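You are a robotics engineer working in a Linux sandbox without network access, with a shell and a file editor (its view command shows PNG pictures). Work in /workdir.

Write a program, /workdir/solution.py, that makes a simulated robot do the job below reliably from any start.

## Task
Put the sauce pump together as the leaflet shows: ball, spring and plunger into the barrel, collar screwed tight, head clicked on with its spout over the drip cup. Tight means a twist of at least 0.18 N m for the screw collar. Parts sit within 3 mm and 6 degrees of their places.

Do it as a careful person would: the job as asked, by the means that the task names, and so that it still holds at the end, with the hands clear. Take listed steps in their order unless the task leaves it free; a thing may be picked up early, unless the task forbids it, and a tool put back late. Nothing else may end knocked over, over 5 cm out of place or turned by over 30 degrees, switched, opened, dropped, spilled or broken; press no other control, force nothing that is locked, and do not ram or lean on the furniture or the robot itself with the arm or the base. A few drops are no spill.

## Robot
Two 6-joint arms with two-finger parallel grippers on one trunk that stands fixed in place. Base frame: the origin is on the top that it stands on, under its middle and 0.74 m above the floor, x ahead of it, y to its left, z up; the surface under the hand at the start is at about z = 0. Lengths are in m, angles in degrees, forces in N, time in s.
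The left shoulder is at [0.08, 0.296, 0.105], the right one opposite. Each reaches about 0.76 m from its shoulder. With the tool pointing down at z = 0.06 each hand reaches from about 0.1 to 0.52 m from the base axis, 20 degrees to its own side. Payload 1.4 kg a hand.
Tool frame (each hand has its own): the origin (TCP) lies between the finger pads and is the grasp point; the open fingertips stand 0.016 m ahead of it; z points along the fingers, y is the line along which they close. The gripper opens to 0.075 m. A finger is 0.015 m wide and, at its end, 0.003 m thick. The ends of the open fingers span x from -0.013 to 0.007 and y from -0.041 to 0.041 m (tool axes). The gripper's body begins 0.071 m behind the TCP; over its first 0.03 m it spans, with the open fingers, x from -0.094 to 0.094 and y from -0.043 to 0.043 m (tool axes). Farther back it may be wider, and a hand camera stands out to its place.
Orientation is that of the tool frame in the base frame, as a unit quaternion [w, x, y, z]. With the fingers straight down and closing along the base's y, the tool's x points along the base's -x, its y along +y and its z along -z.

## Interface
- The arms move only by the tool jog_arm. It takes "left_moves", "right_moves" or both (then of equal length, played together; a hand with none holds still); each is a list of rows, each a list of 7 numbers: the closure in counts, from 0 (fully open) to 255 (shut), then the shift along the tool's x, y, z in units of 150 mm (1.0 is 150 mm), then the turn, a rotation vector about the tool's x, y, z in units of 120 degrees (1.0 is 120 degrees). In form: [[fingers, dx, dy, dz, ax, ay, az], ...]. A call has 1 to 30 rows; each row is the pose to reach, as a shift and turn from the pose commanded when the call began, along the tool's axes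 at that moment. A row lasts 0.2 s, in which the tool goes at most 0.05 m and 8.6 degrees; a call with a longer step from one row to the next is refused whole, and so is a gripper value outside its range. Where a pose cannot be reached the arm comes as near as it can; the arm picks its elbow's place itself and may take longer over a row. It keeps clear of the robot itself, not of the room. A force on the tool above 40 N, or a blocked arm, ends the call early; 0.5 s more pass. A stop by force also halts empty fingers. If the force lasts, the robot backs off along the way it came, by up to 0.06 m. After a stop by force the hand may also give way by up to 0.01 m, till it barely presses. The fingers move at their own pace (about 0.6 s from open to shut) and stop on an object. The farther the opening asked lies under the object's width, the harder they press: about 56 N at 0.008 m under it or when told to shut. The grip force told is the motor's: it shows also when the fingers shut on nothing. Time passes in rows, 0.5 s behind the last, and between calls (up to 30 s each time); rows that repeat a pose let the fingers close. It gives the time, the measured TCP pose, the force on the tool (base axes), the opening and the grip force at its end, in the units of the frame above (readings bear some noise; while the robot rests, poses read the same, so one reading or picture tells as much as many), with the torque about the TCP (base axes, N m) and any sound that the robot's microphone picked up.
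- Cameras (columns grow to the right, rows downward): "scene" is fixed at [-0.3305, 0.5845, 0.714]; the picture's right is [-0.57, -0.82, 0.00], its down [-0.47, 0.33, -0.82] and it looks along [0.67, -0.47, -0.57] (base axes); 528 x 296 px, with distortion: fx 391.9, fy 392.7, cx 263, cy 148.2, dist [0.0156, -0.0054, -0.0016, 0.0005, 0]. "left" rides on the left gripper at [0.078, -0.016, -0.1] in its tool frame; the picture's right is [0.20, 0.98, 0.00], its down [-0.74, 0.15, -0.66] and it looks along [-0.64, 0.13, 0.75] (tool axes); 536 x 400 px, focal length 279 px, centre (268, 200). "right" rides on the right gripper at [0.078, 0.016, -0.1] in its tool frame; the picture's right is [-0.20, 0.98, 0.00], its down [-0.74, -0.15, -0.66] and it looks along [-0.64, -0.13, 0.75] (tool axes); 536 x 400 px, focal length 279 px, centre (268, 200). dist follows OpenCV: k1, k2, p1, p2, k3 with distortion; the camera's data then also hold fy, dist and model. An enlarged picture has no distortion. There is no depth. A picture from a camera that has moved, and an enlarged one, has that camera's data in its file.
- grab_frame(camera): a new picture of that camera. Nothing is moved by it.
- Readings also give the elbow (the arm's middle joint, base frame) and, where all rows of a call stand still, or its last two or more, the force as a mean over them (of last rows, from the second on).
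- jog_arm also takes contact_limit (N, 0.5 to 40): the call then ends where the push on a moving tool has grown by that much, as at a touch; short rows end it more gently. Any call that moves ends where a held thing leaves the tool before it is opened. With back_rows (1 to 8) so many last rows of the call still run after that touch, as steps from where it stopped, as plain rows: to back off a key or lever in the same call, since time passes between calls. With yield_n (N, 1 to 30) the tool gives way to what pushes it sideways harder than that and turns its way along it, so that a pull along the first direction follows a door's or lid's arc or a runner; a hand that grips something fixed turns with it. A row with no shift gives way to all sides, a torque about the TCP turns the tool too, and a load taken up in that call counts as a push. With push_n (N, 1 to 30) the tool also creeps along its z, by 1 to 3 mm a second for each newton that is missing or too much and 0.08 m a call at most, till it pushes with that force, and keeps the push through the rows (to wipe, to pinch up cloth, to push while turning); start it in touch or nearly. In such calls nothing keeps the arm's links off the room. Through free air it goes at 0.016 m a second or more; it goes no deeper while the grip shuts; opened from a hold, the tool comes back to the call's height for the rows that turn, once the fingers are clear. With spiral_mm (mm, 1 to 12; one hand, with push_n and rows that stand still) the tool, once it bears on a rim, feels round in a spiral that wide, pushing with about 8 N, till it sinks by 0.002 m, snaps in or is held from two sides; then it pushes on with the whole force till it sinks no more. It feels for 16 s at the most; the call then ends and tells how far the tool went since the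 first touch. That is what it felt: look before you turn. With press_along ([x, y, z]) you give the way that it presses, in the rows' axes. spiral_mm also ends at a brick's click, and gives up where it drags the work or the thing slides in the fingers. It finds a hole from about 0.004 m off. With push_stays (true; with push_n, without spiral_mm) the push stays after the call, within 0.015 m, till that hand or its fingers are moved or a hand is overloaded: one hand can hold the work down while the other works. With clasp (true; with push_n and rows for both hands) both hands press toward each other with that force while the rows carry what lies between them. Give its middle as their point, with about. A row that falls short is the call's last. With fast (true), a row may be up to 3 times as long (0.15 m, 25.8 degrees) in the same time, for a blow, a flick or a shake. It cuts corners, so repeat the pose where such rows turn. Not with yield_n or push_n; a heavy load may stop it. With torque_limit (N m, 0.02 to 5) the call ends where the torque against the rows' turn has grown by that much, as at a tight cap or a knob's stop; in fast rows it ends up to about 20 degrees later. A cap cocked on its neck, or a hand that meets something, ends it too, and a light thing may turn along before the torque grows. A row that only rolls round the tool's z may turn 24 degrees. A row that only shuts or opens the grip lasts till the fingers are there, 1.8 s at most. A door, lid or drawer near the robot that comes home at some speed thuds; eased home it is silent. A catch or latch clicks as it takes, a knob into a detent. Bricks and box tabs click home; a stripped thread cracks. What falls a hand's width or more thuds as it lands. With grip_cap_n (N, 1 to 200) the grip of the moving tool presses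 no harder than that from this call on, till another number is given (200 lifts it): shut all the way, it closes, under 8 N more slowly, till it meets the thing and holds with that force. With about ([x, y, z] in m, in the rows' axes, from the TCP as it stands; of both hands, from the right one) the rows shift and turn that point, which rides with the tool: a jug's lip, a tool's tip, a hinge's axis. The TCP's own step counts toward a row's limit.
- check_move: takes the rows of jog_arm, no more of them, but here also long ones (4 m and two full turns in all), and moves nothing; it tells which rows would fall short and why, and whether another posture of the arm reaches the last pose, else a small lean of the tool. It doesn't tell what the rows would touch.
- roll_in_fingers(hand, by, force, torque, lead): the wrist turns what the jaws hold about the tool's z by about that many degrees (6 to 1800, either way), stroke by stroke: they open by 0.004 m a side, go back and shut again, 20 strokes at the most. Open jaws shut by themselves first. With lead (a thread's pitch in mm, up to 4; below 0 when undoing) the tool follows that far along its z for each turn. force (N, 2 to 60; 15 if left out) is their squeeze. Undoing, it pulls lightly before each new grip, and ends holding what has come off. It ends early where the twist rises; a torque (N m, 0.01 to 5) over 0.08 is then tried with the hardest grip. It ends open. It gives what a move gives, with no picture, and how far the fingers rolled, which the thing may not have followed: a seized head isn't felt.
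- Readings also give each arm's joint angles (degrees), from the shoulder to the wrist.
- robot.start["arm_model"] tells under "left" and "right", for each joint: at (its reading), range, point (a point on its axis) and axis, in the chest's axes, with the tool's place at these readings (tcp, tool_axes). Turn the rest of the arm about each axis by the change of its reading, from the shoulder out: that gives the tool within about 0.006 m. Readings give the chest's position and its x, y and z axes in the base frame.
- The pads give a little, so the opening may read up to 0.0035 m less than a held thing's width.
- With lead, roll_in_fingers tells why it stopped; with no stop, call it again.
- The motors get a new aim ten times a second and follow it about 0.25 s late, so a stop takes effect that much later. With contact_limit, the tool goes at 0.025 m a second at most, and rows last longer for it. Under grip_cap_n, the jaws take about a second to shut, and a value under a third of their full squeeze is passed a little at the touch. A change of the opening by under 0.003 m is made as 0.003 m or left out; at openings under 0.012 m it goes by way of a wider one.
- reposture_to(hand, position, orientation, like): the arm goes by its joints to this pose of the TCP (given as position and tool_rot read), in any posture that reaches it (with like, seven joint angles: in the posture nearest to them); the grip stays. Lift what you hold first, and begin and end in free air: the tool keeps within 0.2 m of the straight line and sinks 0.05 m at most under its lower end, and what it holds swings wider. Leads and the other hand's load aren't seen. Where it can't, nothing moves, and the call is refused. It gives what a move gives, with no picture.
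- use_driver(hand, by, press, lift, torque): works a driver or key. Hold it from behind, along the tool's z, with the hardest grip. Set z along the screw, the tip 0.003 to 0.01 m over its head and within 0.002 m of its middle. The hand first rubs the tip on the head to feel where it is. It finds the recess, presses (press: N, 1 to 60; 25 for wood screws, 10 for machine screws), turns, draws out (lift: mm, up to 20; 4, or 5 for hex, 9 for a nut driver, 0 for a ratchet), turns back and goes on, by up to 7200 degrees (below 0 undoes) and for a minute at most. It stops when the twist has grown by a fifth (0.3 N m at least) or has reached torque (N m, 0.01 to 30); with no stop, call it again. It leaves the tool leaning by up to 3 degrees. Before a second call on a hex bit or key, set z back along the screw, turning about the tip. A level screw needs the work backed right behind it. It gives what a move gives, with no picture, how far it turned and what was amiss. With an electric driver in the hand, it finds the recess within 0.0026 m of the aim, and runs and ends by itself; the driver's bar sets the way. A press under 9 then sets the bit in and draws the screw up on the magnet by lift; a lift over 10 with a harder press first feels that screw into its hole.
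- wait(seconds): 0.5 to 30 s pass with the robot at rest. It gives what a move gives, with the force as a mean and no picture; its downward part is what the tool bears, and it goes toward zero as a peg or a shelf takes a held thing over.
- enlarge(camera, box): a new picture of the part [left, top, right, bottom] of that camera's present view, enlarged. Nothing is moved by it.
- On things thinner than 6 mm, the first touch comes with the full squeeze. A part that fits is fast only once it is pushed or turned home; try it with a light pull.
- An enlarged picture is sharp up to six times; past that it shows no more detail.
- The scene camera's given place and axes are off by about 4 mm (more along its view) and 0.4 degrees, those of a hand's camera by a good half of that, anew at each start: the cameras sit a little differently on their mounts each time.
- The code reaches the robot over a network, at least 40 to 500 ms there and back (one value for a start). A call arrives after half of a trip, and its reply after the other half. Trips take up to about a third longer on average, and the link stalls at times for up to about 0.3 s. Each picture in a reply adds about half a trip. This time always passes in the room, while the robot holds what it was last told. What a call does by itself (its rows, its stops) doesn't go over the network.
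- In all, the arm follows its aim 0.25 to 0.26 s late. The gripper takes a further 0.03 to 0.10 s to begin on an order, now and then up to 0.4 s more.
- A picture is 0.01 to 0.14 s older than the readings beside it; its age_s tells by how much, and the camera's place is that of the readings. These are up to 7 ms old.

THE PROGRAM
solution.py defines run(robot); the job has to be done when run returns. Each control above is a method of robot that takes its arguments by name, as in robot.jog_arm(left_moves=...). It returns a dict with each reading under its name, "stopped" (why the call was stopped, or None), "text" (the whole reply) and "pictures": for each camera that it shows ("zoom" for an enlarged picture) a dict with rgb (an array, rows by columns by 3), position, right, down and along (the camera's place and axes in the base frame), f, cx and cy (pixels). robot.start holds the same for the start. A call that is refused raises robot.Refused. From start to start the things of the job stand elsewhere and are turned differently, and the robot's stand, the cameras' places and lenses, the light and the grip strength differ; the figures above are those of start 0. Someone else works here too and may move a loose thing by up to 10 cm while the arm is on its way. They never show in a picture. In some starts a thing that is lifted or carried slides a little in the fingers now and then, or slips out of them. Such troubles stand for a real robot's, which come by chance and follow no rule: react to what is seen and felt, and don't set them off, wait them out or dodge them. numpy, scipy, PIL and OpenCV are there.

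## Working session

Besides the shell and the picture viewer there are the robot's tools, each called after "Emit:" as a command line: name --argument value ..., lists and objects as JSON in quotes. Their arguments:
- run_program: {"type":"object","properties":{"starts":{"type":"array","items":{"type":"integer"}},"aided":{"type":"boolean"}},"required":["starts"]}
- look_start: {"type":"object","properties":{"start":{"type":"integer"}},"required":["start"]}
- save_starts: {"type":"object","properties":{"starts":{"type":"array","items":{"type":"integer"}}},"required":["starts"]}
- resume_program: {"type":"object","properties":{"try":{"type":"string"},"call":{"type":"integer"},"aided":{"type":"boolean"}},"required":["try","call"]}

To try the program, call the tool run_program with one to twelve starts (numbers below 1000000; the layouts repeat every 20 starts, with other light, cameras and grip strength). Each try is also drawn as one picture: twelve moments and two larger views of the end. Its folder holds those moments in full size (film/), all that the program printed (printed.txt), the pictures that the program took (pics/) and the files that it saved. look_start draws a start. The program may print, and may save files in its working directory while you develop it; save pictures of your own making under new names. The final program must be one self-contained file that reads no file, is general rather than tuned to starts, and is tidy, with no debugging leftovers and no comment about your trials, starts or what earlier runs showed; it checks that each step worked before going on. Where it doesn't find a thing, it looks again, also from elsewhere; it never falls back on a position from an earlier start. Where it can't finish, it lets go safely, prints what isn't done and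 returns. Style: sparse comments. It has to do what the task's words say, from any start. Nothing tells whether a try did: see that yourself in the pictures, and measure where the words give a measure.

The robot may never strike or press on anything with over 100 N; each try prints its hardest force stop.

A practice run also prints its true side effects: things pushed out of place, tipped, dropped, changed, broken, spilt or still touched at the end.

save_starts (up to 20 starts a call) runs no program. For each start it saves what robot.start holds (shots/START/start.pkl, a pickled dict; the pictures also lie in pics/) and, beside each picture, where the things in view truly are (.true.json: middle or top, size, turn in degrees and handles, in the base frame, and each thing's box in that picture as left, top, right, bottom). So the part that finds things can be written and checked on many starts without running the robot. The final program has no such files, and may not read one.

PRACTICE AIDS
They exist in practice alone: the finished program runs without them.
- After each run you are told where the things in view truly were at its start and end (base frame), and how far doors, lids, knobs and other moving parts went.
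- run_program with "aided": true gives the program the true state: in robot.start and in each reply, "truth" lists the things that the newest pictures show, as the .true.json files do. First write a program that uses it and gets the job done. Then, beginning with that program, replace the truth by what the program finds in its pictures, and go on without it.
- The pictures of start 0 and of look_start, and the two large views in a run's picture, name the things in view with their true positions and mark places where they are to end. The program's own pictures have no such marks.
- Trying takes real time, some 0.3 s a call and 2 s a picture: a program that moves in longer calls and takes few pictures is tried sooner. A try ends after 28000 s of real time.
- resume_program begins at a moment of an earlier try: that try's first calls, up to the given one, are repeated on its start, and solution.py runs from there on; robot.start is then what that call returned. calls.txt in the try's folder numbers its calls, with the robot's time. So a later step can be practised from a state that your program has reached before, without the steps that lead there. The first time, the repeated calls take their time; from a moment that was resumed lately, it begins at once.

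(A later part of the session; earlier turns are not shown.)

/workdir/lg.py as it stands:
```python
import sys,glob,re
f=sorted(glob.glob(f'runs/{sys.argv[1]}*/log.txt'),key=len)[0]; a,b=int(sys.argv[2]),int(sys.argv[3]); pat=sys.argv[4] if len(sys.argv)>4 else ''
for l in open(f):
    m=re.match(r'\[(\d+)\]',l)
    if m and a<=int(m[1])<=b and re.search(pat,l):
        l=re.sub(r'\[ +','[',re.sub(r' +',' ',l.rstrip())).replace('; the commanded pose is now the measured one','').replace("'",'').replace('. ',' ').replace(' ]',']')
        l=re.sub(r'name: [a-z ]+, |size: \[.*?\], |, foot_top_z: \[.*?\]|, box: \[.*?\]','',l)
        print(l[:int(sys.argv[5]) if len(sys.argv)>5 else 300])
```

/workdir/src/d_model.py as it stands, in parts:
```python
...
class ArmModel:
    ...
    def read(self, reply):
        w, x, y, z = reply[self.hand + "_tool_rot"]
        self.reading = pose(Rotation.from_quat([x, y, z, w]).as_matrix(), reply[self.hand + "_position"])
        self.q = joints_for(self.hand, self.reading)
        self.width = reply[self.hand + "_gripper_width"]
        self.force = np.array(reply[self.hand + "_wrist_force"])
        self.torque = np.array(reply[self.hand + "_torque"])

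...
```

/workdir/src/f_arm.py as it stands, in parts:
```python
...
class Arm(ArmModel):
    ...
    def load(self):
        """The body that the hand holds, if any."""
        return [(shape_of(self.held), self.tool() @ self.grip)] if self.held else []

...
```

Emit:
run_program --starts '[50,37,38,42,45,54,59,21]' --aided true

```text
start 50: the program ran to its end; ended at 1030 s after 685 calls; force stops 0; side effects: none; picture: runs/031_start50/film.png
truly, at the start (base frame, m): sauce pump jar middle [0.289, 0.132, 0.054], turned -90.0 degrees; square pump lid middle [0.189, 0.379, 0.026], turned -170.0 degrees; pump barrel middle [0.36, 0.226, 0.061], turned -86.0 degrees; pump spring middle [0.366, 0.011, 0.039], turned -93.0 degrees; pump plunger middle [0.325, 0.382, 0.078], turned -90.0 degrees; portion ring middle [0.142, -0.086, 0.012], turned 112.0 degrees; drip cup middle [0.14, -0.014, 0.022], turned 32.0 degrees; screw collar middle [0.285, 0.004, 0.027], turned -175.0 degrees; spout head middle [0.239, -0.086, 0.022], turned -89.0 degrees; left pump board middle [0.265, 0.34, 0.02], turned -90.0 degrees; napkin middle [0.349, -0.429, 0.021], its own corners [[0.47, -0.415, 0.001], [0.412, -0.496, 0.001], [0.216, -0.447, 0.001], [0.371, -0.335, 0.015]], 26% lying open; sauce pump leaflet middle [0.53, 0.41, 0.133], turned -94.0 degrees; right pump board middle [0.263, -0.041, 0.016], turned -89.0 degrees
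truly, at the end (base frame, m): sauce pump jar middle [0.289, 0.132, 0.054], turned -90.0 degrees; square pump lid middle [0.327, 0.132, 0.117], turned 89.0 degrees; pump barrel middle [0.327, 0.132, 0.088], turned -39.0 degrees; valve ball middle [0.327, 0.132, 0.042], turned -78.0 degrees; pump spring middle [0.327, 0.132, 0.07], turned -101.0 degrees; drip cup middle [0.226, 0.132, 0.021], turned -28.0 degrees; screw collar middle [0.327, 0.132, 0.137], turned 174.0 degrees; spout head middle [0.283, 0.132, 0.212], turned -90.0 degrees; left pump board middle [0.265, 0.34, 0.02], turned -90.0 degrees; napkin middle [0.349, -0.429, 0.021], its own corners [[0.47, -0.415, 0.001], [0.412, -0.496, 0.001], [0.216, -0.447, 0.001], [0.371, -0.335, 0.015]], 26% lying open; sauce pump leaflet middle [0.53, 0.41, 0.133], turned -94.0 degrees; right pump board middle [0.263, -0.041, 0.016], turned -89.0 degrees
built 9 cpu 294 MB 308

start 37: the program ran to its end; ended at 1203 s after 691 calls; force stops 0; side effects: none; picture: runs/031_start37/film.png
truly, at the start (base frame, m): sauce pump jar middle [0.236, 0.044, 0.054], turned -94.0 degrees; square pump lid middle [0.207, 0.215, 0.026], turned 97.0 degrees; pump barrel middle [0.327, 0.195, 0.071], turned -92.0 degrees; valve ball middle [0.345, -0.14, 0.027], turned -90.0 degrees; pump spring middle [0.425, -0.045, 0.011], turned 94.0 degrees; pump plunger middle [0.329, 0.279, 0.078], turned -92.0 degrees; portion ring middle [0.393, -0.222, 0.006], turned -33.0 degrees; drip cup middle [0.166, -0.115, 0.024], turned -169.0 degrees; screw collar middle [0.289, -0.096, 0.027], turned -98.0 degrees; spout head middle [0.24, -0.185, 0.022], turned -90.0 degrees; sauce pump leaflet middle [0.512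, 0.333, 0.133], turned -87.0 degrees; left pump board middle [0.268, 0.239, 0.02], turned -92.0 degrees; right pump board middle [0.265, -0.14, 0.016], turned -90.0 degrees; napkin middle [0.349, -0.529, 0.021], its own corners [[0.47, -0.515, 0.001], [0.412, -0.596, 0.001], [0.216, -0.547, 0.001], [0.371, -0.435, 0.015]], 26% lying open
truly, at the end (base frame, m): sauce pump jar middle [0.236, 0.044, 0.054], turned -94.0 degrees; square pump lid middle [0.274, 0.042, 0.117], turned 86.0 degrees; pump barrel middle [0.274, 0.042, 0.088], turned -124.0 degrees; valve ball middle [0.274, 0.042, 0.042], turned -66.0 degrees; pump spring middle [0.273, 0.042, 0.07], turned -179.0 degrees; pump plunger middle [0.274, 0.042, 0.157], turned -139.0 degrees; portion ring middle [0.274, 0.042, 0.161], turned 15.0 degrees; drip cup middle [0.172, 0.048, 0.021], turned 164.0 degrees; screw collar middle [0.274, 0.042, 0.137], turned -94.0 degrees; spout head middle [0.229, 0.045, 0.212], turned -94.0 degrees; left pump board middle [0.268, 0.239, 0.02], turned -92.0 degrees; right pump board middle [0.265, -0.14, 0.016], turned -90.0 degrees; sauce pump leaflet middle [0.512, 0.333, 0.133], turned -87.0 degrees; napkin middle [0.349, -0.529, 0.021], its own corners [[0.47, -0.515, 0.001], [0.412, -0.596, 0.001], [0.216, -0.547, 0.001], [0.371, -0.435, 0.015]], 26% lying open
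built 9 cpu 318 MB 317

start 38: the program ran to its end; ended at 1067 s after 673 calls; force stops 0; side effects: none; picture: runs/031_start38/film.png
truly, at the start (base frame, m): sauce pump jar middle [0.25, 0.14, 0.054], turned -83.0 degrees; square pump lid middle [0.188, 0.345, 0.026], turned 171.0 degrees; pump barrel middle [0.326, 0.3, 0.071], turned -90.0 degrees; pump plunger middle [0.325, 0.383, 0.078], turned -90.0 degrees; portion ring middle [0.366, -0.138, 0.006], turned -120.0 degrees; drip cup middle [0.19, 0.009, 0.024], turned 6.0 degrees; screw collar middle [0.27, 0.002, 0.027], turned -90.0 degrees; spout head middle [0.24, -0.085, 0.022], turned -90.0 degrees; left pump board middle [0.266, 0.341, 0.02], turned -90.0 degrees; napkin middle [0.349, -0.429, 0.021], its own corners [[0.47, -0.415, 0.001], [0.412, -0.496, 0.001], [0.216, -0.447, 0.001], [0.371, -0.335, 0.015]], 26% lying open; sauce pump leaflet middle [0.501, 0.443, 0.133], turned -88.0 degrees; right pump board middle [0.265, -0.04, 0.016], turned -90.0 degrees
truly, at the end (base frame, m): sauce pump jar middle [0.25, 0.14, 0.054], turned -83.0 degrees; square pump lid middle [0.287, 0.145, 0.117], turned 97.0 degrees; pump barrel middle [0.287, 0.146, 0.088], turned -132.0 degrees; valve ball middle [0.287, 0.146, 0.042], turned -84.0 degrees; pump spring middle [0.287, 0.146, 0.07], turned -152.0 degrees; pump plunger middle [0.287, 0.146, 0.157], turned -144.0 degrees; portion ring middle [0.287, 0.146, 0.161], turned -83.0 degrees; drip cup middle [0.187, 0.132, 0.021], turned -14.0 degrees; screw collar middle [0.287, 0.145, 0.137], turned -77.0 degrees; spout head middle [0.241, 0.141, 0.212], turned -83.0 degrees; left pump board middle [0.266, 0.341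, 0.02], turned -89.0 degrees; napkin middle [0.349, -0.429, 0.021], its own corners [[0.47, -0.415, 0.001], [0.412, -0.496, 0.001], [0.216, -0.447, 0.001], [0.371, -0.335, 0.015]], 26% lying open; sauce pump leaflet middle [0.501, 0.443, 0.133], turned -88.0 degrees; right pump board middle [0.265, -0.04, 0.016], turned -90.0 degrees
built 9 cpu 311 MB 296

start 42: the program ran to its end; ended at 1193 s after 698 calls; force stops 0; side effects: none; picture: runs/031_start42/film.png
truly, at the start (base frame, m): sauce pump jar middle [0.285, 0.071, 0.054], turned -90.0 degrees; square pump lid middle [0.222, 0.23, 0.026], turned -40.0 degrees; pump barrel middle [0.423, 0.273, 0.069], turned -81.0 degrees; valve ball middle [0.395, -0.14, 0.027], turned -90.0 degrees; pump spring middle [0.399, -0.177, 0.039], turned 73.0 degrees; pump plunger middle [0.375, 0.282, 0.078], turned -90.0 degrees; portion ring middle [0.217, -0.154, 0.015], turned -81.0 degrees; drip cup middle [0.392, -0.048, 0.022], turned 179.0 degrees; screw collar middle [0.32, -0.098, 0.027], turned -90.0 degrees; spout head middle [0.293, -0.212, 0.016], turned -150.0 degrees; left pump board middle [0.315, 0.24, 0.02], turned -90.0 degrees; right pump board middle [0.315, -0.14, 0.016], turned -90.0 degrees; sauce pump leaflet middle [0.583, 0.328, 0.133], turned -91.0 degrees; napkin middle [0.399, -0.529, 0.021], its own corners [[0.52, -0.515, 0.001], [0.462, -0.596, 0.001], [0.266, -0.547, 0.001], [0.421, -0.435, 0.015]], 26% lying open
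truly, at the end (base frame, m): sauce pump jar middle [0.285, 0.071, 0.054], turned -90.0 degrees; square pump lid middle [0.323, 0.071, 0.117], turned -91.0 degrees; pump barrel middle [0.323, 0.071, 0.088], turned -126.0 degrees; valve ball middle [0.323, 0.071, 0.042], turned -14.0 degrees; pump spring middle [0.323, 0.071, 0.07], turned 127.0 degrees; pump plunger middle [0.323, 0.071, 0.157], turned -137.0 degrees; portion ring middle [0.323, 0.071, 0.161], turned -43.0 degrees; drip cup middle [0.222, 0.071, 0.021], turned 133.0 degrees; screw collar middle [0.323, 0.071, 0.137], turned -87.0 degrees; spout head middle [0.277, 0.071, 0.211], turned -90.0 degrees; left pump board middle [0.315, 0.24, 0.02], turned -90.0 degrees; right pump board middle [0.315, -0.14, 0.016], turned -90.0 degrees; napkin middle [0.399, -0.529, 0.021], its own corners [[0.52, -0.515, 0.001], [0.462, -0.596, 0.001], [0.266, -0.547, 0.001], [0.421, -0.435, 0.015]], 26% lying open; sauce pump leaflet middle [0.583, 0.328, 0.133], turned -91.0 degrees
Setback: the collar is not where it was
built 9 cpu 313 MB 305

start 45: the program ran to its end; ended at 1386 s after 750 calls; force stops 0; side effects: none; picture: runs/031_start45/film.png
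truly, at the start (base frame, m): sauce pump jar middle [0.207, 0.05, 0.054], turned -95.0 degrees; square pump lid middle [0.197, 0.212, 0.026], turned -110.0 degrees; pump barrel middle [0.355, 0.387, 0.017], turned 173.0 degrees; valve ball middle [0.395, -0.14, 0.027], turned -90.0 degrees; pump spring middle [0.424, -0.078, 0.039], turned -52.0 degrees; pump plunger middle [0.378, 0.278, 0.078], turned -93.0 degrees; portion ring middle [0.408, -0.233, 0.012], turned 75.0 degrees; drip cup middle [0.191, -0.086, 0.022], turned -19.0 degrees; screw collar middle [0.331, -0.165, 0.027], turned -8.0 degrees; spout head middle [0.221, -0.176, 0.016], turned 77.0 degrees; left pump board middle [0.316, 0.239, 0.02], turned -93.0 degrees; sauce pump leaflet middle [0.586, 0.308, 0.133], turned -85.0 degrees; right pump board middle [0.315, -0.14, 0.016], turned -90.0 degrees; napkin middle [0.399, -0.529, 0.021], its own corners [[0.52, -0.515, 0.001], [0.462, -0.596, 0.001], [0.266, -0.547, 0.001], [0.421, -0.435, 0.015]], 26% lying open
truly, at the end (base frame, m): sauce pump jar middle [0.207, 0.05, 0.054], turned -95.0 degrees; square pump lid middle [0.245, 0.047, 0.117], turned -95.0 degrees; pump barrel middle [0.245, 0.047, 0.088], turned -21.0 degrees; valve ball middle [0.245, 0.047, 0.042], turned -34.0 degrees; pump spring middle [0.244, 0.047, 0.07], turned -24.0 degrees; pump plunger middle [0.245, 0.047, 0.157], turned -142.0 degrees; portion ring middle [0.244, 0.047, 0.161], turned -153.0 degrees; drip cup middle [0.144, 0.055, 0.021], turned 172.0 degrees; screw collar middle [0.245, 0.047, 0.137], turned -8.0 degrees; spout head middle [0.2, 0.051, 0.213], turned -95.0 degrees; left pump board middle [0.316, 0.239, 0.02], turned -93.0 degrees;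 right pump board middle [0.315, -0.14, 0.016], turned -90.0 degrees; napkin middle [0.399, -0.529, 0.021], its own corners [[0.52, -0.515, 0.001], [0.462, -0.596, 0.001], [0.266, -0.547, 0.001], [0.421, -0.435, 0.015]], 26% lying open; sauce pump leaflet middle [0.586, 0.308, 0.133], turned -85.0 degrees
Setback: no clear way for the right arm
built 9 cpu 387 MB 307

start 54: the program ran to its end; ended at 1311 s after 713 calls; force stops 0; side effects: none; picture: runs/031_start54/film.png
truly, at the start (base frame, m): sauce pump jar middle [0.28, 0.048, 0.054], turned 100.0 degrees; square pump lid middle [0.247, 0.28, 0.026], turned -36.0 degrees; pump barrel middle [0.408, 0.31, 0.069], turned 99.0 degrees; valve ball middle [0.395, -0.14, 0.027], turned -90.0 degrees; pump spring middle [0.469, -0.124, 0.011], turned 94.0 degrees; pump plunger middle [0.366, 0.294, 0.078], turned -84.0 degrees; portion ring middle [0.373, -0.083, 0.015], turned -108.0 degrees; drip cup middle [0.222, -0.102, 0.024], turned 93.0 degrees; screw collar middle [0.308, -0.111, 0.027], turned -68.0 degrees; spout head middle [0.29, -0.185, 0.022], turned -90.0 degrees; left pump board middle [0.311, 0.245, 0.02], turned -84.0 degrees; sauce pump leaflet middle [0.551, 0.302, 0.133], turned -90.0 degrees; right pump board middle [0.315, -0.14, 0.016], turned -90.0 degrees; napkin middle [0.399, -0.529, 0.021], its own corners [[0.52, -0.515, 0.001], [0.462, -0.596, 0.001], [0.266, -0.547, 0.001], [0.421, -0.435, 0.015]], 26% lying open
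truly, at the end (base frame, m): sauce pump jar middle [0.28, 0.048, 0.054], turned 100.0 degrees; square pump lid middle [0.242, 0.042, 0.117], turned -80.0 degrees; pump barrel middle [0.242, 0.042, 0.088], turned 50.0 degrees; valve ball middle [0.242, 0.042, 0.042], turned -75.0 degrees; pump spring middle [0.241, 0.042, 0.07], turned 60.0 degrees; pump plunger middle [0.242, 0.042, 0.157], turned -125.0 degrees; portion ring middle [0.242, 0.042, 0.161], turned -79.0 degrees; drip cup middle [0.343, 0.059, 0.021], turned -23.0 degrees; screw collar middle [0.242, 0.042, 0.137], turned -68.0 degrees; spout head middle [0.285, 0.051, 0.212], turned 102.0 degrees; left pump board middle [0.311, 0.245, 0.02], turned -84.0 degrees; right pump board middle [0.315, -0.135, 0.016], turned -88.0 degrees; napkin middle [0.399, -0.529, 0.021], its own corners [[0.52, -0.515, 0.001], [0.462, -0.596, 0.001], [0.266, -0.547, 0.001], [0.421, -0.435, 0.015]], 26% lying open; sauce pump leaflet middle [0.551, 0.302, 0.133], turned -90.0 degrees
built 9 cpu 325 MB 327

start 59: the program ran to its end; ended at 1387 s after 732 calls; force stops 0; side effects: none; picture: runs/031_start59/film.png
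truly, at the start (base frame, m): sauce pump jar middle [0.263, 0.068, 0.054], turned -92.0 degrees; square pump lid middle [0.222, 0.263, 0.026], turned 92.0 degrees; pump barrel middle [0.364, 0.256, 0.069], turned -158.0 degrees; pump spring middle [0.352, -0.042, 0.03], turned -111.0 degrees; pump plunger middle [0.312, 0.305, 0.078], turned -74.0 degrees; portion ring middle [0.307, -0.233, 0.012], turned -90.0 degrees; drip cup middle [0.139, -0.055, 0.021], turned -88.0 degrees; screw collar middle [0.27, -0.098, 0.027], turned -90.0 degrees; spout head middle [0.24, -0.185, 0.022], turned -90.0 degrees; sauce pump leaflet middle [0.518, 0.281, 0.133], turned -94.0 degrees; left pump board middle [0.257, 0.256, 0.02], turned -83.0 degrees; right pump board middle [0.265, -0.14, 0.016], turned -90.0 degrees; napkin middle [0.349, -0.529, 0.021], its own corners [[0.47, -0.515, 0.001], [0.412, -0.596, 0.001], [0.216, -0.547, 0.001], [0.371, -0.435, 0.015]], 26% lying open
truly, at the end (base frame, m): sauce pump jar middle [0.263, 0.068, 0.054], turned -92.0 degrees; square pump lid middle [0.301, 0.066, 0.117], turned -3.0 degrees; pump barrel middle [0.301, 0.067, 0.088], turned 165.0 degrees; pump spring middle [0.301, 0.067, 0.07], turned -106.0 degrees; pump plunger middle [0.301, 0.067, 0.157], turned -129.0 degrees; portion ring middle [0.301, 0.067, 0.161], turned 12.0 degrees; drip cup middle [0.199, 0.07, 0.021], turned -29.0 degrees; screw collar middle [0.301, 0.066, 0.137], turned -90.0 degrees; spout head middle [0.256, 0.069, 0.212], turned -93.0 degrees; left pump board middle [0.257, 0.256, 0.02], turned -83.0 degrees; right pump board middle [0.265, -0.14, 0.016], turned -90.0 degrees; sauce pump leaflet middle [0.519, 0.282, 0.133], turned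 -94.0 degrees; napkin middle [0.349, -0.529, 0.021], its own corners [[0.47, -0.515, 0.001], [0.412, -0.596, 0.001], [0.216, -0.547, 0.001], [0.371, -0.435, 0.015]], 26% lying open
Setback: the right arm cannot reach
built 9 cpu 335 MB 307

start 21: the program ran to its end; ended at 1178 s after 678 calls; force stops 0; side effects: none; picture: runs/031_start21/film.png
truly, at the start (base frame, m): sauce pump jar middle [0.28, -0.059, 0.054], turned -97.0 degrees; square pump lid middle [0.195, 0.163, 0.026], turned -9.0 degrees; pump barrel middle [0.41, 0.295, 0.017], turned -171.0 degrees; valve ball middle [0.395, -0.25, 0.027], turned -95.0 degrees; pump spring middle [0.462, -0.239, 0.011], turned 80.0 degrees; pump plunger middle [0.36, 0.182, 0.078], turned -89.0 degrees; portion ring middle [0.422, -0.337, 0.012], turned 6.0 degrees; screw collar middle [0.312, -0.22, 0.027], turned 90.0 degrees; spout head middle [0.287, -0.286, 0.022], turned -95.0 degrees; right pump board middle [0.315, -0.243, 0.016], turned -95.0 degrees; left pump board middle [0.3, 0.139, 0.02], turned -89.0 degrees; sauce pump leaflet middle [0.585, 0.181, 0.133], turned -93.0 degrees; napkin middle [0.399, -0.629, 0.021], its own corners [[0.52, -0.615, 0.001], [0.462, -0.696, 0.001], [0.266, -0.647, 0.001], [0.421, -0.535, 0.015]], 26% lying open
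truly, at the end (base frame, m): sauce pump jar middle [0.28, -0.059, 0.054], turned -97.0 degrees; square pump lid middle [0.318, -0.064, 0.117], turned -7.0 degrees; pump barrel middle [0.318, -0.063, 0.088], turned 123.0 degrees; valve ball middle [0.318, -0.063, 0.042], turned -133.0 degrees; pump spring middle [0.319, -0.064, 0.07], turned -170.0 degrees; drip cup middle [0.217, -0.052, 0.021], turned -109.0 degrees; right pump board middle [0.315, -0.243, 0.016], turned -95.0 degrees; left pump board middle [0.3, 0.139, 0.02], turned -89.0 degrees; sauce pump leaflet middle [0.585, 0.181, 0.133], turned -93.0 degrees; napkin middle [0.399, -0.629, 0.021], its own corners [[0.52, -0.615, 0.001], [0.462, -0.696, 0.001], [0.266, -0.647, 0.001], [0.421, -0.535, 0.015]], 26% lying open
built 9 cpu 278 MB 301
```

```bash
cd /workdir && python3 st.py '031_*' | cut -c1-260 | head -90
```

```text
031_start21 46:+barrel~2 52:+spring~3 58:+ball~3 =survey| 69:Gr20 L0.3 C1/0/0/0 =lid| 114:Gl52 L6.1 C1/-0/0/0 =barrel| 179:Gr20 L117.7 ♪thud C0/-0/0/0 =ball| 222:Gr90 L73.2 C1/0/0/0 =spring| 273:Gl38 L-0.2 C0/-1/0/0 =plunger| 324:Gr38 L9.3 C0/9/0/0 370:screw C

031_start37 46:+barrel~2 52:+spring~2 58:+ball~4 =survey| 70:Gl12 L0.0 C1/0/0/0 =lid| 113:Gl32 L0.8 C0/-0/0/0 =barrel| 177:Gr20 L117.3 ♪thud C1/-0/0/0 =ball| 219:Gr98 L74.8 C0/0/0/0 =spring| 273:Gl32 L-0.5 C1/-1/0/0 =plunger| 324:Gr38 L9.5 C1/9/0/0 370:screw C

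031_start38 46:+barrel~2 52:+spring~3 60:+ball~2 =survey| 72:Gl12 L-0.4 C1/0/0/0 =lid| 115:Gl32 L0.8 C0/-0/0/0 =barrel| 178:Gl20 L115.4 ♪thud C0/-0/0/0 =ball| 219:Gl90 L73.6 C0/0/0/0 =spring| 269:Gl32 L0.2 C0/-0/0/0 =plunger| 320:Gl32 L10.2 C0/9/0/0 366:screw 

031_start42 46:+barrel~2 53:+spring~3 59:+ball~3 =survey| 71:Gl12 L0.7 C1/1/0/0 =lid| 115:Gl32 L0.9 C2/0/1/0 =barrel| 178:Gl38 L115.6 ♪thud C1/0/0/0 =ball| 220:Gr32 L70.8 C0/-1/0/0 =spring| 273:Gl32 L0.1 C1/-1/0/0 =plunger| 317!the collar is not where it was 3

031_start45 46:+barrel~3 53:+spring~4 59:+ball~2 =survey| 71:Gl12 L0.2 C0/0/0/0 =lid| 116:Gl60 L1.2 C2/-0/1/0 =barrel| 179:Gr20 L118.0 ♪thud C0/-0/0/0 =ball| 221:Gr26 L73.0 C0/0/0/0 =spring| 273:Gl32 L-0.3 C0/-1/0/0 =plunger| 324:Gl38 L9.5 C0/9/0/0 370:screw C

031_start50 46:+barrel~2 53:+spring~2 60:+ball~2 =survey| 72:Gl12 L2.6 C1/2/2/1 =lid| 115:Gl38 L2.3 C1/-0/0/0 =barrel| 178:Gl20 L116.4 ♪thud C1/0/0/0 =ball| 219:Gl20 L74.4 C2/1/1/0 =spring| 267:Gl32 L0.2 C0/-1/0/0 =plunger| 318:Gr45 L10.3 C0/9/0/0 364:screw C0

031_start54 46:-barrel~87 52:+barrel~3 59:+spring~3 65:+ball~1 =survey| 77:Gl12 L-0.4 C1/0/0/0 =lid| 120:Gl38 L1.9 C0/-0/0/0 =barrel| 184:Gr20 L116.8 ♪thud C0/-0/0/0 =ball| 226:Gr98 L74.0 C1/1/0/0 =spring| 279:Gl32 L-0.0 C0/-1/0/0 =plunger| 330:Gr38 L9.2 C0/9/

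031_start59 46:+barrel~3 54:+spring~3 61:+ball~7 =survey| 73:Gl5 L-1.2 C0/0/0/0 =lid| 118:Gl32 L3.0 C1/-0/0/0 =barrel| 182:Gr20 189!the right arm cannot reach 191:set_down 204:find ball 217:+ball~4 228:Gl13 L116.9 ♪thud C1/-0/0/0 =ball| 270:Gr27 L74.3 C0/-0/0/
```

View /workdir/runs/031_start21/film.png

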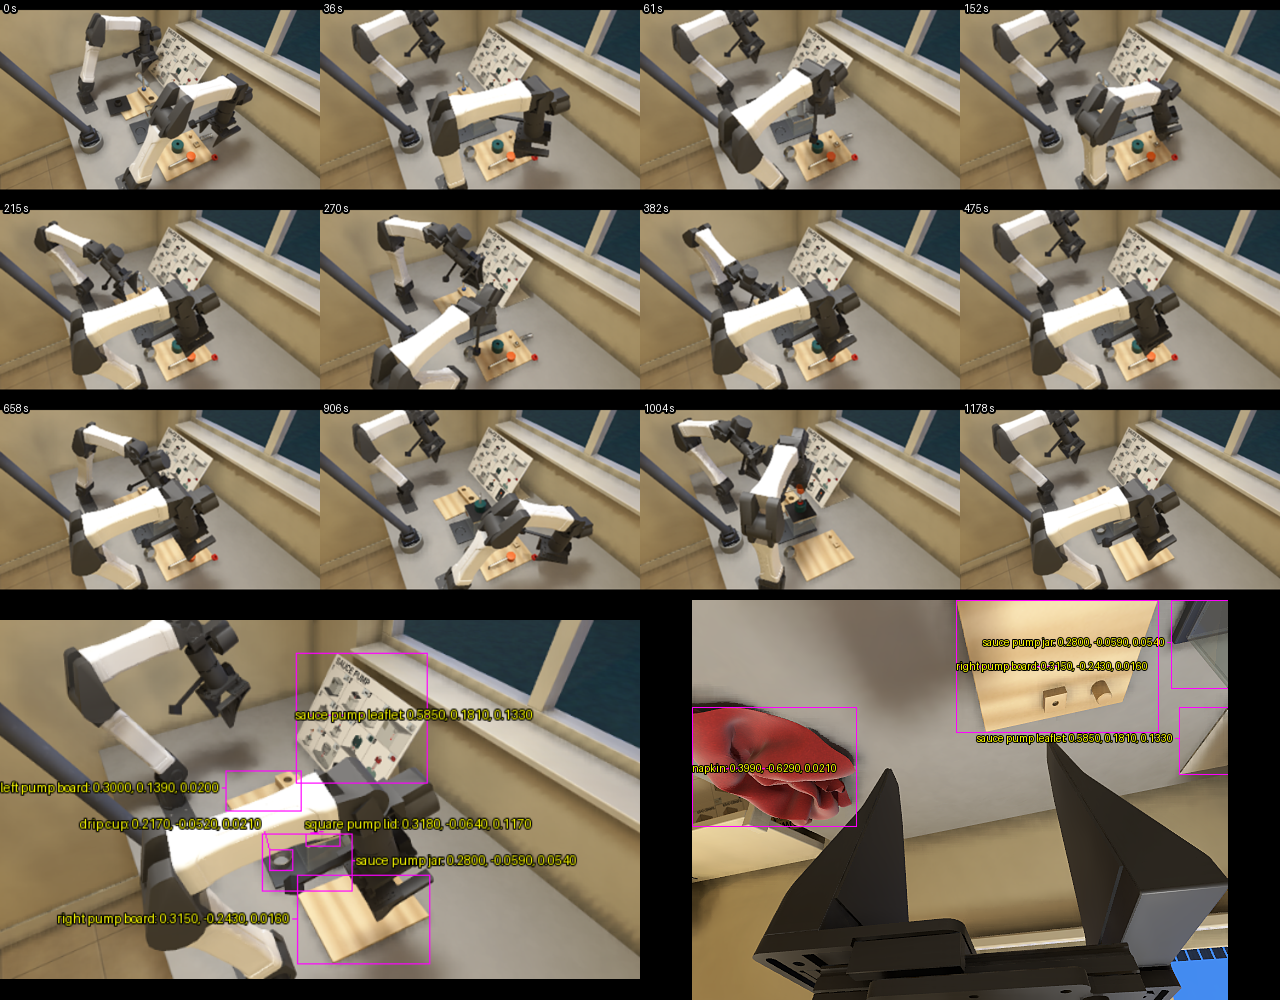

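```bash
cd /workdir && python3 st.py '031_*' | cut -c250-700 | grep -v '^$'; python3 - <<'E'
import pickle,glob
for d in sorted(glob.glob('/workdir/runs/031_*')):
    t={}
    for n,a,r in pickle.load(open(d+'/log.pkl','rb')):
        for x in r.get('truth',[]): t[x['name']]=x
    print(d[-11:],*[f"{n.split()[-1]} {t[n]['centre'][2]*1000:.0f}/{t[n]['tilt']}" for n in ('square pump lid','pump barrel','valve ball','pump spring','pump plunger','screw collar','portion ring','spout head','drip cup')],'yaw',t['spout head']['yaw']-t['sauce pump jar']['yaw'])
E
python3 lg.py 031_start59 180 192 | cut -c1-190; grep -n "no clear way" runs/031_start45/log.txt
```

```text
370:screw C1/0/0/0 =collar| 529:Gr32 L6.2 C1/-0/1/0 =ring| 579:Gr32 L9.3 ♪snap C0/-0/0/0 =head| 628:Gl45 L-0.9 C1/0/0/0 =cup| C0/-1/0/1 =head| C1/0/0/0 =cup| 
370:screw C1/0/0/0 =collar| 536:Gr32 L7.3 C0/-0/1/0 =ring| 587:Gl32 L8.0 ♪snap C0/-1/0/0 =head| 637:Gl52 L-0.6 C1/-0/0/0 =cup| C0/-0/0/0 =head| C2/-0/1/0 =cup| 
 366:screw C0/1/0/0 =collar| 523:Gl32 L6.1 C0/-0/1/0 =ring| 574:Gl32 L9.3 ♪snap C0/-0/1/0 =head| 623:Gr52 L-0.9 C1/-0/1/0 =cup| C0/0/1/0 =head| C1/0/0/0 =cup| 
re it was 317:find collar 329:+collar~1 340:Gl35 L9.3 C1/9/0/0 386:screw C1/0/0/0 =collar| 546:Gl29 L6.4 C0/-0/1/0 =ring| 598:Gr41 L9.6 ♪snap C0/-0/2/0 =head| 646:Gr48 L-0.6 C1/0/0/0 =cup| C0/-0/2/1 =head| C0/-0/1/0 =cup| 
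370:screw C1/0/0/0 =collar| 523:Gr32 L5.9 C0/-0/1/0 =ring| 586:Gr5 587:set_down 609:Gr32 L9.0 ♪snap C0/-0/1/0 =head| 657:Gr45 658!no clear way for the right arm 660:set_down 673:find cup 687:+cup~1 697:Gl44 L-0.4 C2/-0/1/0 =cup| C0/-0/1/0 =head| C0/-0/1/0 =cup| 
64:screw C0/0/0/0 =collar| 527:Gl32 L7.6 C0/-0/1/0 =ring| 577:Gl32 L9.5 ♪snap C0/-1/1/0 =head| 624:Gr52 L-0.8 C1/-0/0/0 =cup| C0/-0/1/1 =head| C2/0/1/0 =cup| 
 L9.2 C0/9/0/0 376:screw C1/0/0/0 =collar| 537:Gr32 L6.4 C0/-0/1/0 =ring| 590:Gr5 591:set_down 615:Gl32 L9.4 ♪snap C0/-0/0/0 =head| 662:Gl38 L1.7 C1/0/1/0 =cup| C2/-1/0/1 =head| C1/-0/1/0 =cup| 
.3 C0/-0/0/0 =spring| 321:Gl27 L-0.7 C0/-1/0/0 =plunger| 372:Gl33 L9.3 C1/9/0/0 418:screw C0/0/0/0 =collar| 579:Gr33 L6.5 C0/0/1/0 =ring| 631:Gl27 L8.8 ♪snap C0/-0/0/0 =head| 680:Gl46 L-1.3 C1/0/0/0 =cup| C0/-0/0/1 =head| C1/-0/0/0 =cup| 
031_start21 lid 117/0 barrel 88/0 ball 42/138 spring 70/0 plunger 157/0 collar 137/0 ring 161/0 head 212/1 cup 21/0 yaw -1.0
031_start37 lid 117/0 barrel 88/0 ball 42/153 spring 70/0 plunger 157/0 collar 137/0 ring 161/0 head 212/1 cup 21/0 yaw 0.0
031_start38 lid 117/0 barrel 88/0 ball 42/13 spring 70/0 plunger 157/1 collar 137/0 ring 161/0 head 212/1 cup 21/0 yaw 0.0
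031_start42 lid 117/0 barrel 88/0 ball 42/77 spring 70/0 plunger 157/1 collar 137/0 ring 161/0 head 211/2 cup 21/0 yaw 0.0
031_start45 lid 117/0 barrel 88/0 ball 42/56 spring 70/0 plunger 157/0 collar 137/0 ring 161/0 head 213/0 cup 21/0 yaw 0.0
031_start50 lid 117/0 barrel 88/0 ball 42/74 spring 70/0 plunger 157/0 collar 137/0 ring 161/0 head 212/1 cup 21/0 yaw 0.0
031_start54 lid 117/0 barrel 88/0 ball 42/60 spring 70/0 plunger 157/0 collar 137/0 ring 161/0 head 212/0 cup 21/0 yaw 2.0
031_start59 lid 117/0 barrel 88/0 ball 42/163 spring 70/0 plunger 157/0 collar 137/0 ring 161/0 head 212/1 cup 21/0 yaw -1.0
[180] r 1 at [348.1 -134.8 40.9] F [0.1 -0.1 1.6] M [-0.1 0.2 -0.1] w 20.5 g 0
[180] miss [-0.5 -0.4 -0.2] [0.1 -0 -0.2]
[181] r 1 at [347.6 -135.1 39.3] F [-0.2 -0.2 4.1] M [-0.6 0.4 -0.2] w 20.5 g 0
[181] miss [0 -0.1 -1.7] [0.1 -0 -0.2]
[182] r 2 at [349.1 -134.7 39.3] F [-0.8 0.3 3.3] M [-0.7 0.5 0.2] w 12.7 g 16 {grip_cap_n: 15}
[182] < grasp ball (right, cost 3.3 tilt 20)
[183] r 12 at [348.7 -135.7 81.1] F [-0.3 -0.6 -1] M [-0.2 -0.2 0.3] w 12.7 g 16
[184] r 22 at [300.5 64.9 198.7] F [3.5 3.9 2.9] M [-0.8 -0.1 0] w 12.7 g 16
[185] l 15 at [221.3 141.5 219.9] F [-0.3 -1 2] M [0.4 0.3 0.3] w 74.6 g 0
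[187] register r 5.7mm 0.62deg [58 30 -41 77 -0 3.]
[189] register l 5.1mm 1.82deg [-45 -57 41 36 -6 6.]
[189] adjust [r, l] jar s0.70/19 d[0.7 -0.7 0] err[1.1 -0.4 0.4] tilt 0.1/0 | lid s0.87/300 d[0.1 0.1 0] err[0.6 -0.3 0.9] tilt 0.4/0 | barrel s0.84/361 d[0.2 0.2 -0] err[1.3 0.2 0.3] tilt 0
[189] > line_up ball
[189] !! line_up ball the right arm cannot reach
[189] !! carry ball the right arm cannot reach
[190] r 2 at [302.8 59.8 195.9] F [0.7 1.3 1] M [-0.1 -0.1 -0.1] w 12.7 g 16
[191] r 2 at [302.3 58.3 215.3] F [-2.7 -2.5 -3] M [0.1 -0.3 0] w 12.7 g 16
[191] > set_down
892:[658] !! carry cup no clear way for the right arm
```

```bash
cd /workdir && cat > u60.py <<'E'
import pickle,glob,re,sys,numpy as np
for d in sorted(glob.glob('/workdir/runs/'+sys.argv[1])):
    L=open(d+'/log.txt').read().splitlines()
    a=[int(re.match(r'\[(\d+)',l)[1]) for l in L if '> screw' in l][-1]; b=[int(re.match(r'\[(\d+)',l)[1]) for l in L if '< screw' in l][-1]
    log=pickle.load(open(d+'/log.pkl','rb')); M=[]
    for n,k,r in log[a:b]:
        if n!='jog_arm': continue
        h='left' if 'left_moves' in k else 'right'
        if k[h+'_moves'][0][0]>250 and abs(np.array(k[h+'_moves'])[:,4:]).max()>0.02 and 'grip_cap_n' not in k: M.append((r[h+'_torque'][2],r[h+'_gripper_width'],r.get('heard')))
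    m=np.array([x[0] for x in M]); print(d[-11:],len(m),'free %.2f+-%.2f max %.2f'%(np.median(m[:-8]),m[:-8].std(),m[:-8].max()),'last',m[-8:].round(2).tolist(),{str(x[2]) for x in M})
E
python3 u60.py '031_*'
```

```text
031_start21 77 free 0.07+-0.03 max 0.13 last [0.05, 0.1, 0.14, 0.26, -0.01, 0.39, 0.49, 0.01] {'None'}
031_start37 84 free 0.08+-0.03 max 0.21 last [0.0, 0.4, 0.37, 0.23, 0.06, 0.37, 0.56, -0.05] {'None'}
031_start38 87 free 0.07+-0.03 max 0.13 last [0.09, 0.08, 0.08, 0.12, 0.26, 0.06, 0.44, 0.05] {'None'}
031_start42 81 free 0.07+-0.04 max 0.30 last [0.01, 0.27, 0.38, 0.26, 0.13, 0.2, 0.6, -0.02] {'None'}
031_start45 76 free 0.06+-0.02 max 0.14 last [0.11, 0.04, 0.08, 0.07, 0.11, 0.16, 0.48, -0.01] {'None'}
031_start50 83 free 0.07+-0.04 max 0.28 last [-0.02, 0.31, 0.37, 0.4, 0.3, 0.14, 0.51, 0.03] {'None'}
031_start54 84 free 0.06+-0.04 max 0.13 last [0.03, 0.12, 0.1, 0.22, -0.04, 0.34, 0.45, 0.03] {'None'}
031_start59 80 free 0.07+-0.03 max 0.23 last [-0.01, 0.18, 0.3, 0.14, 0.15, 0.37, 0.56, -0.03] {'None'}
```

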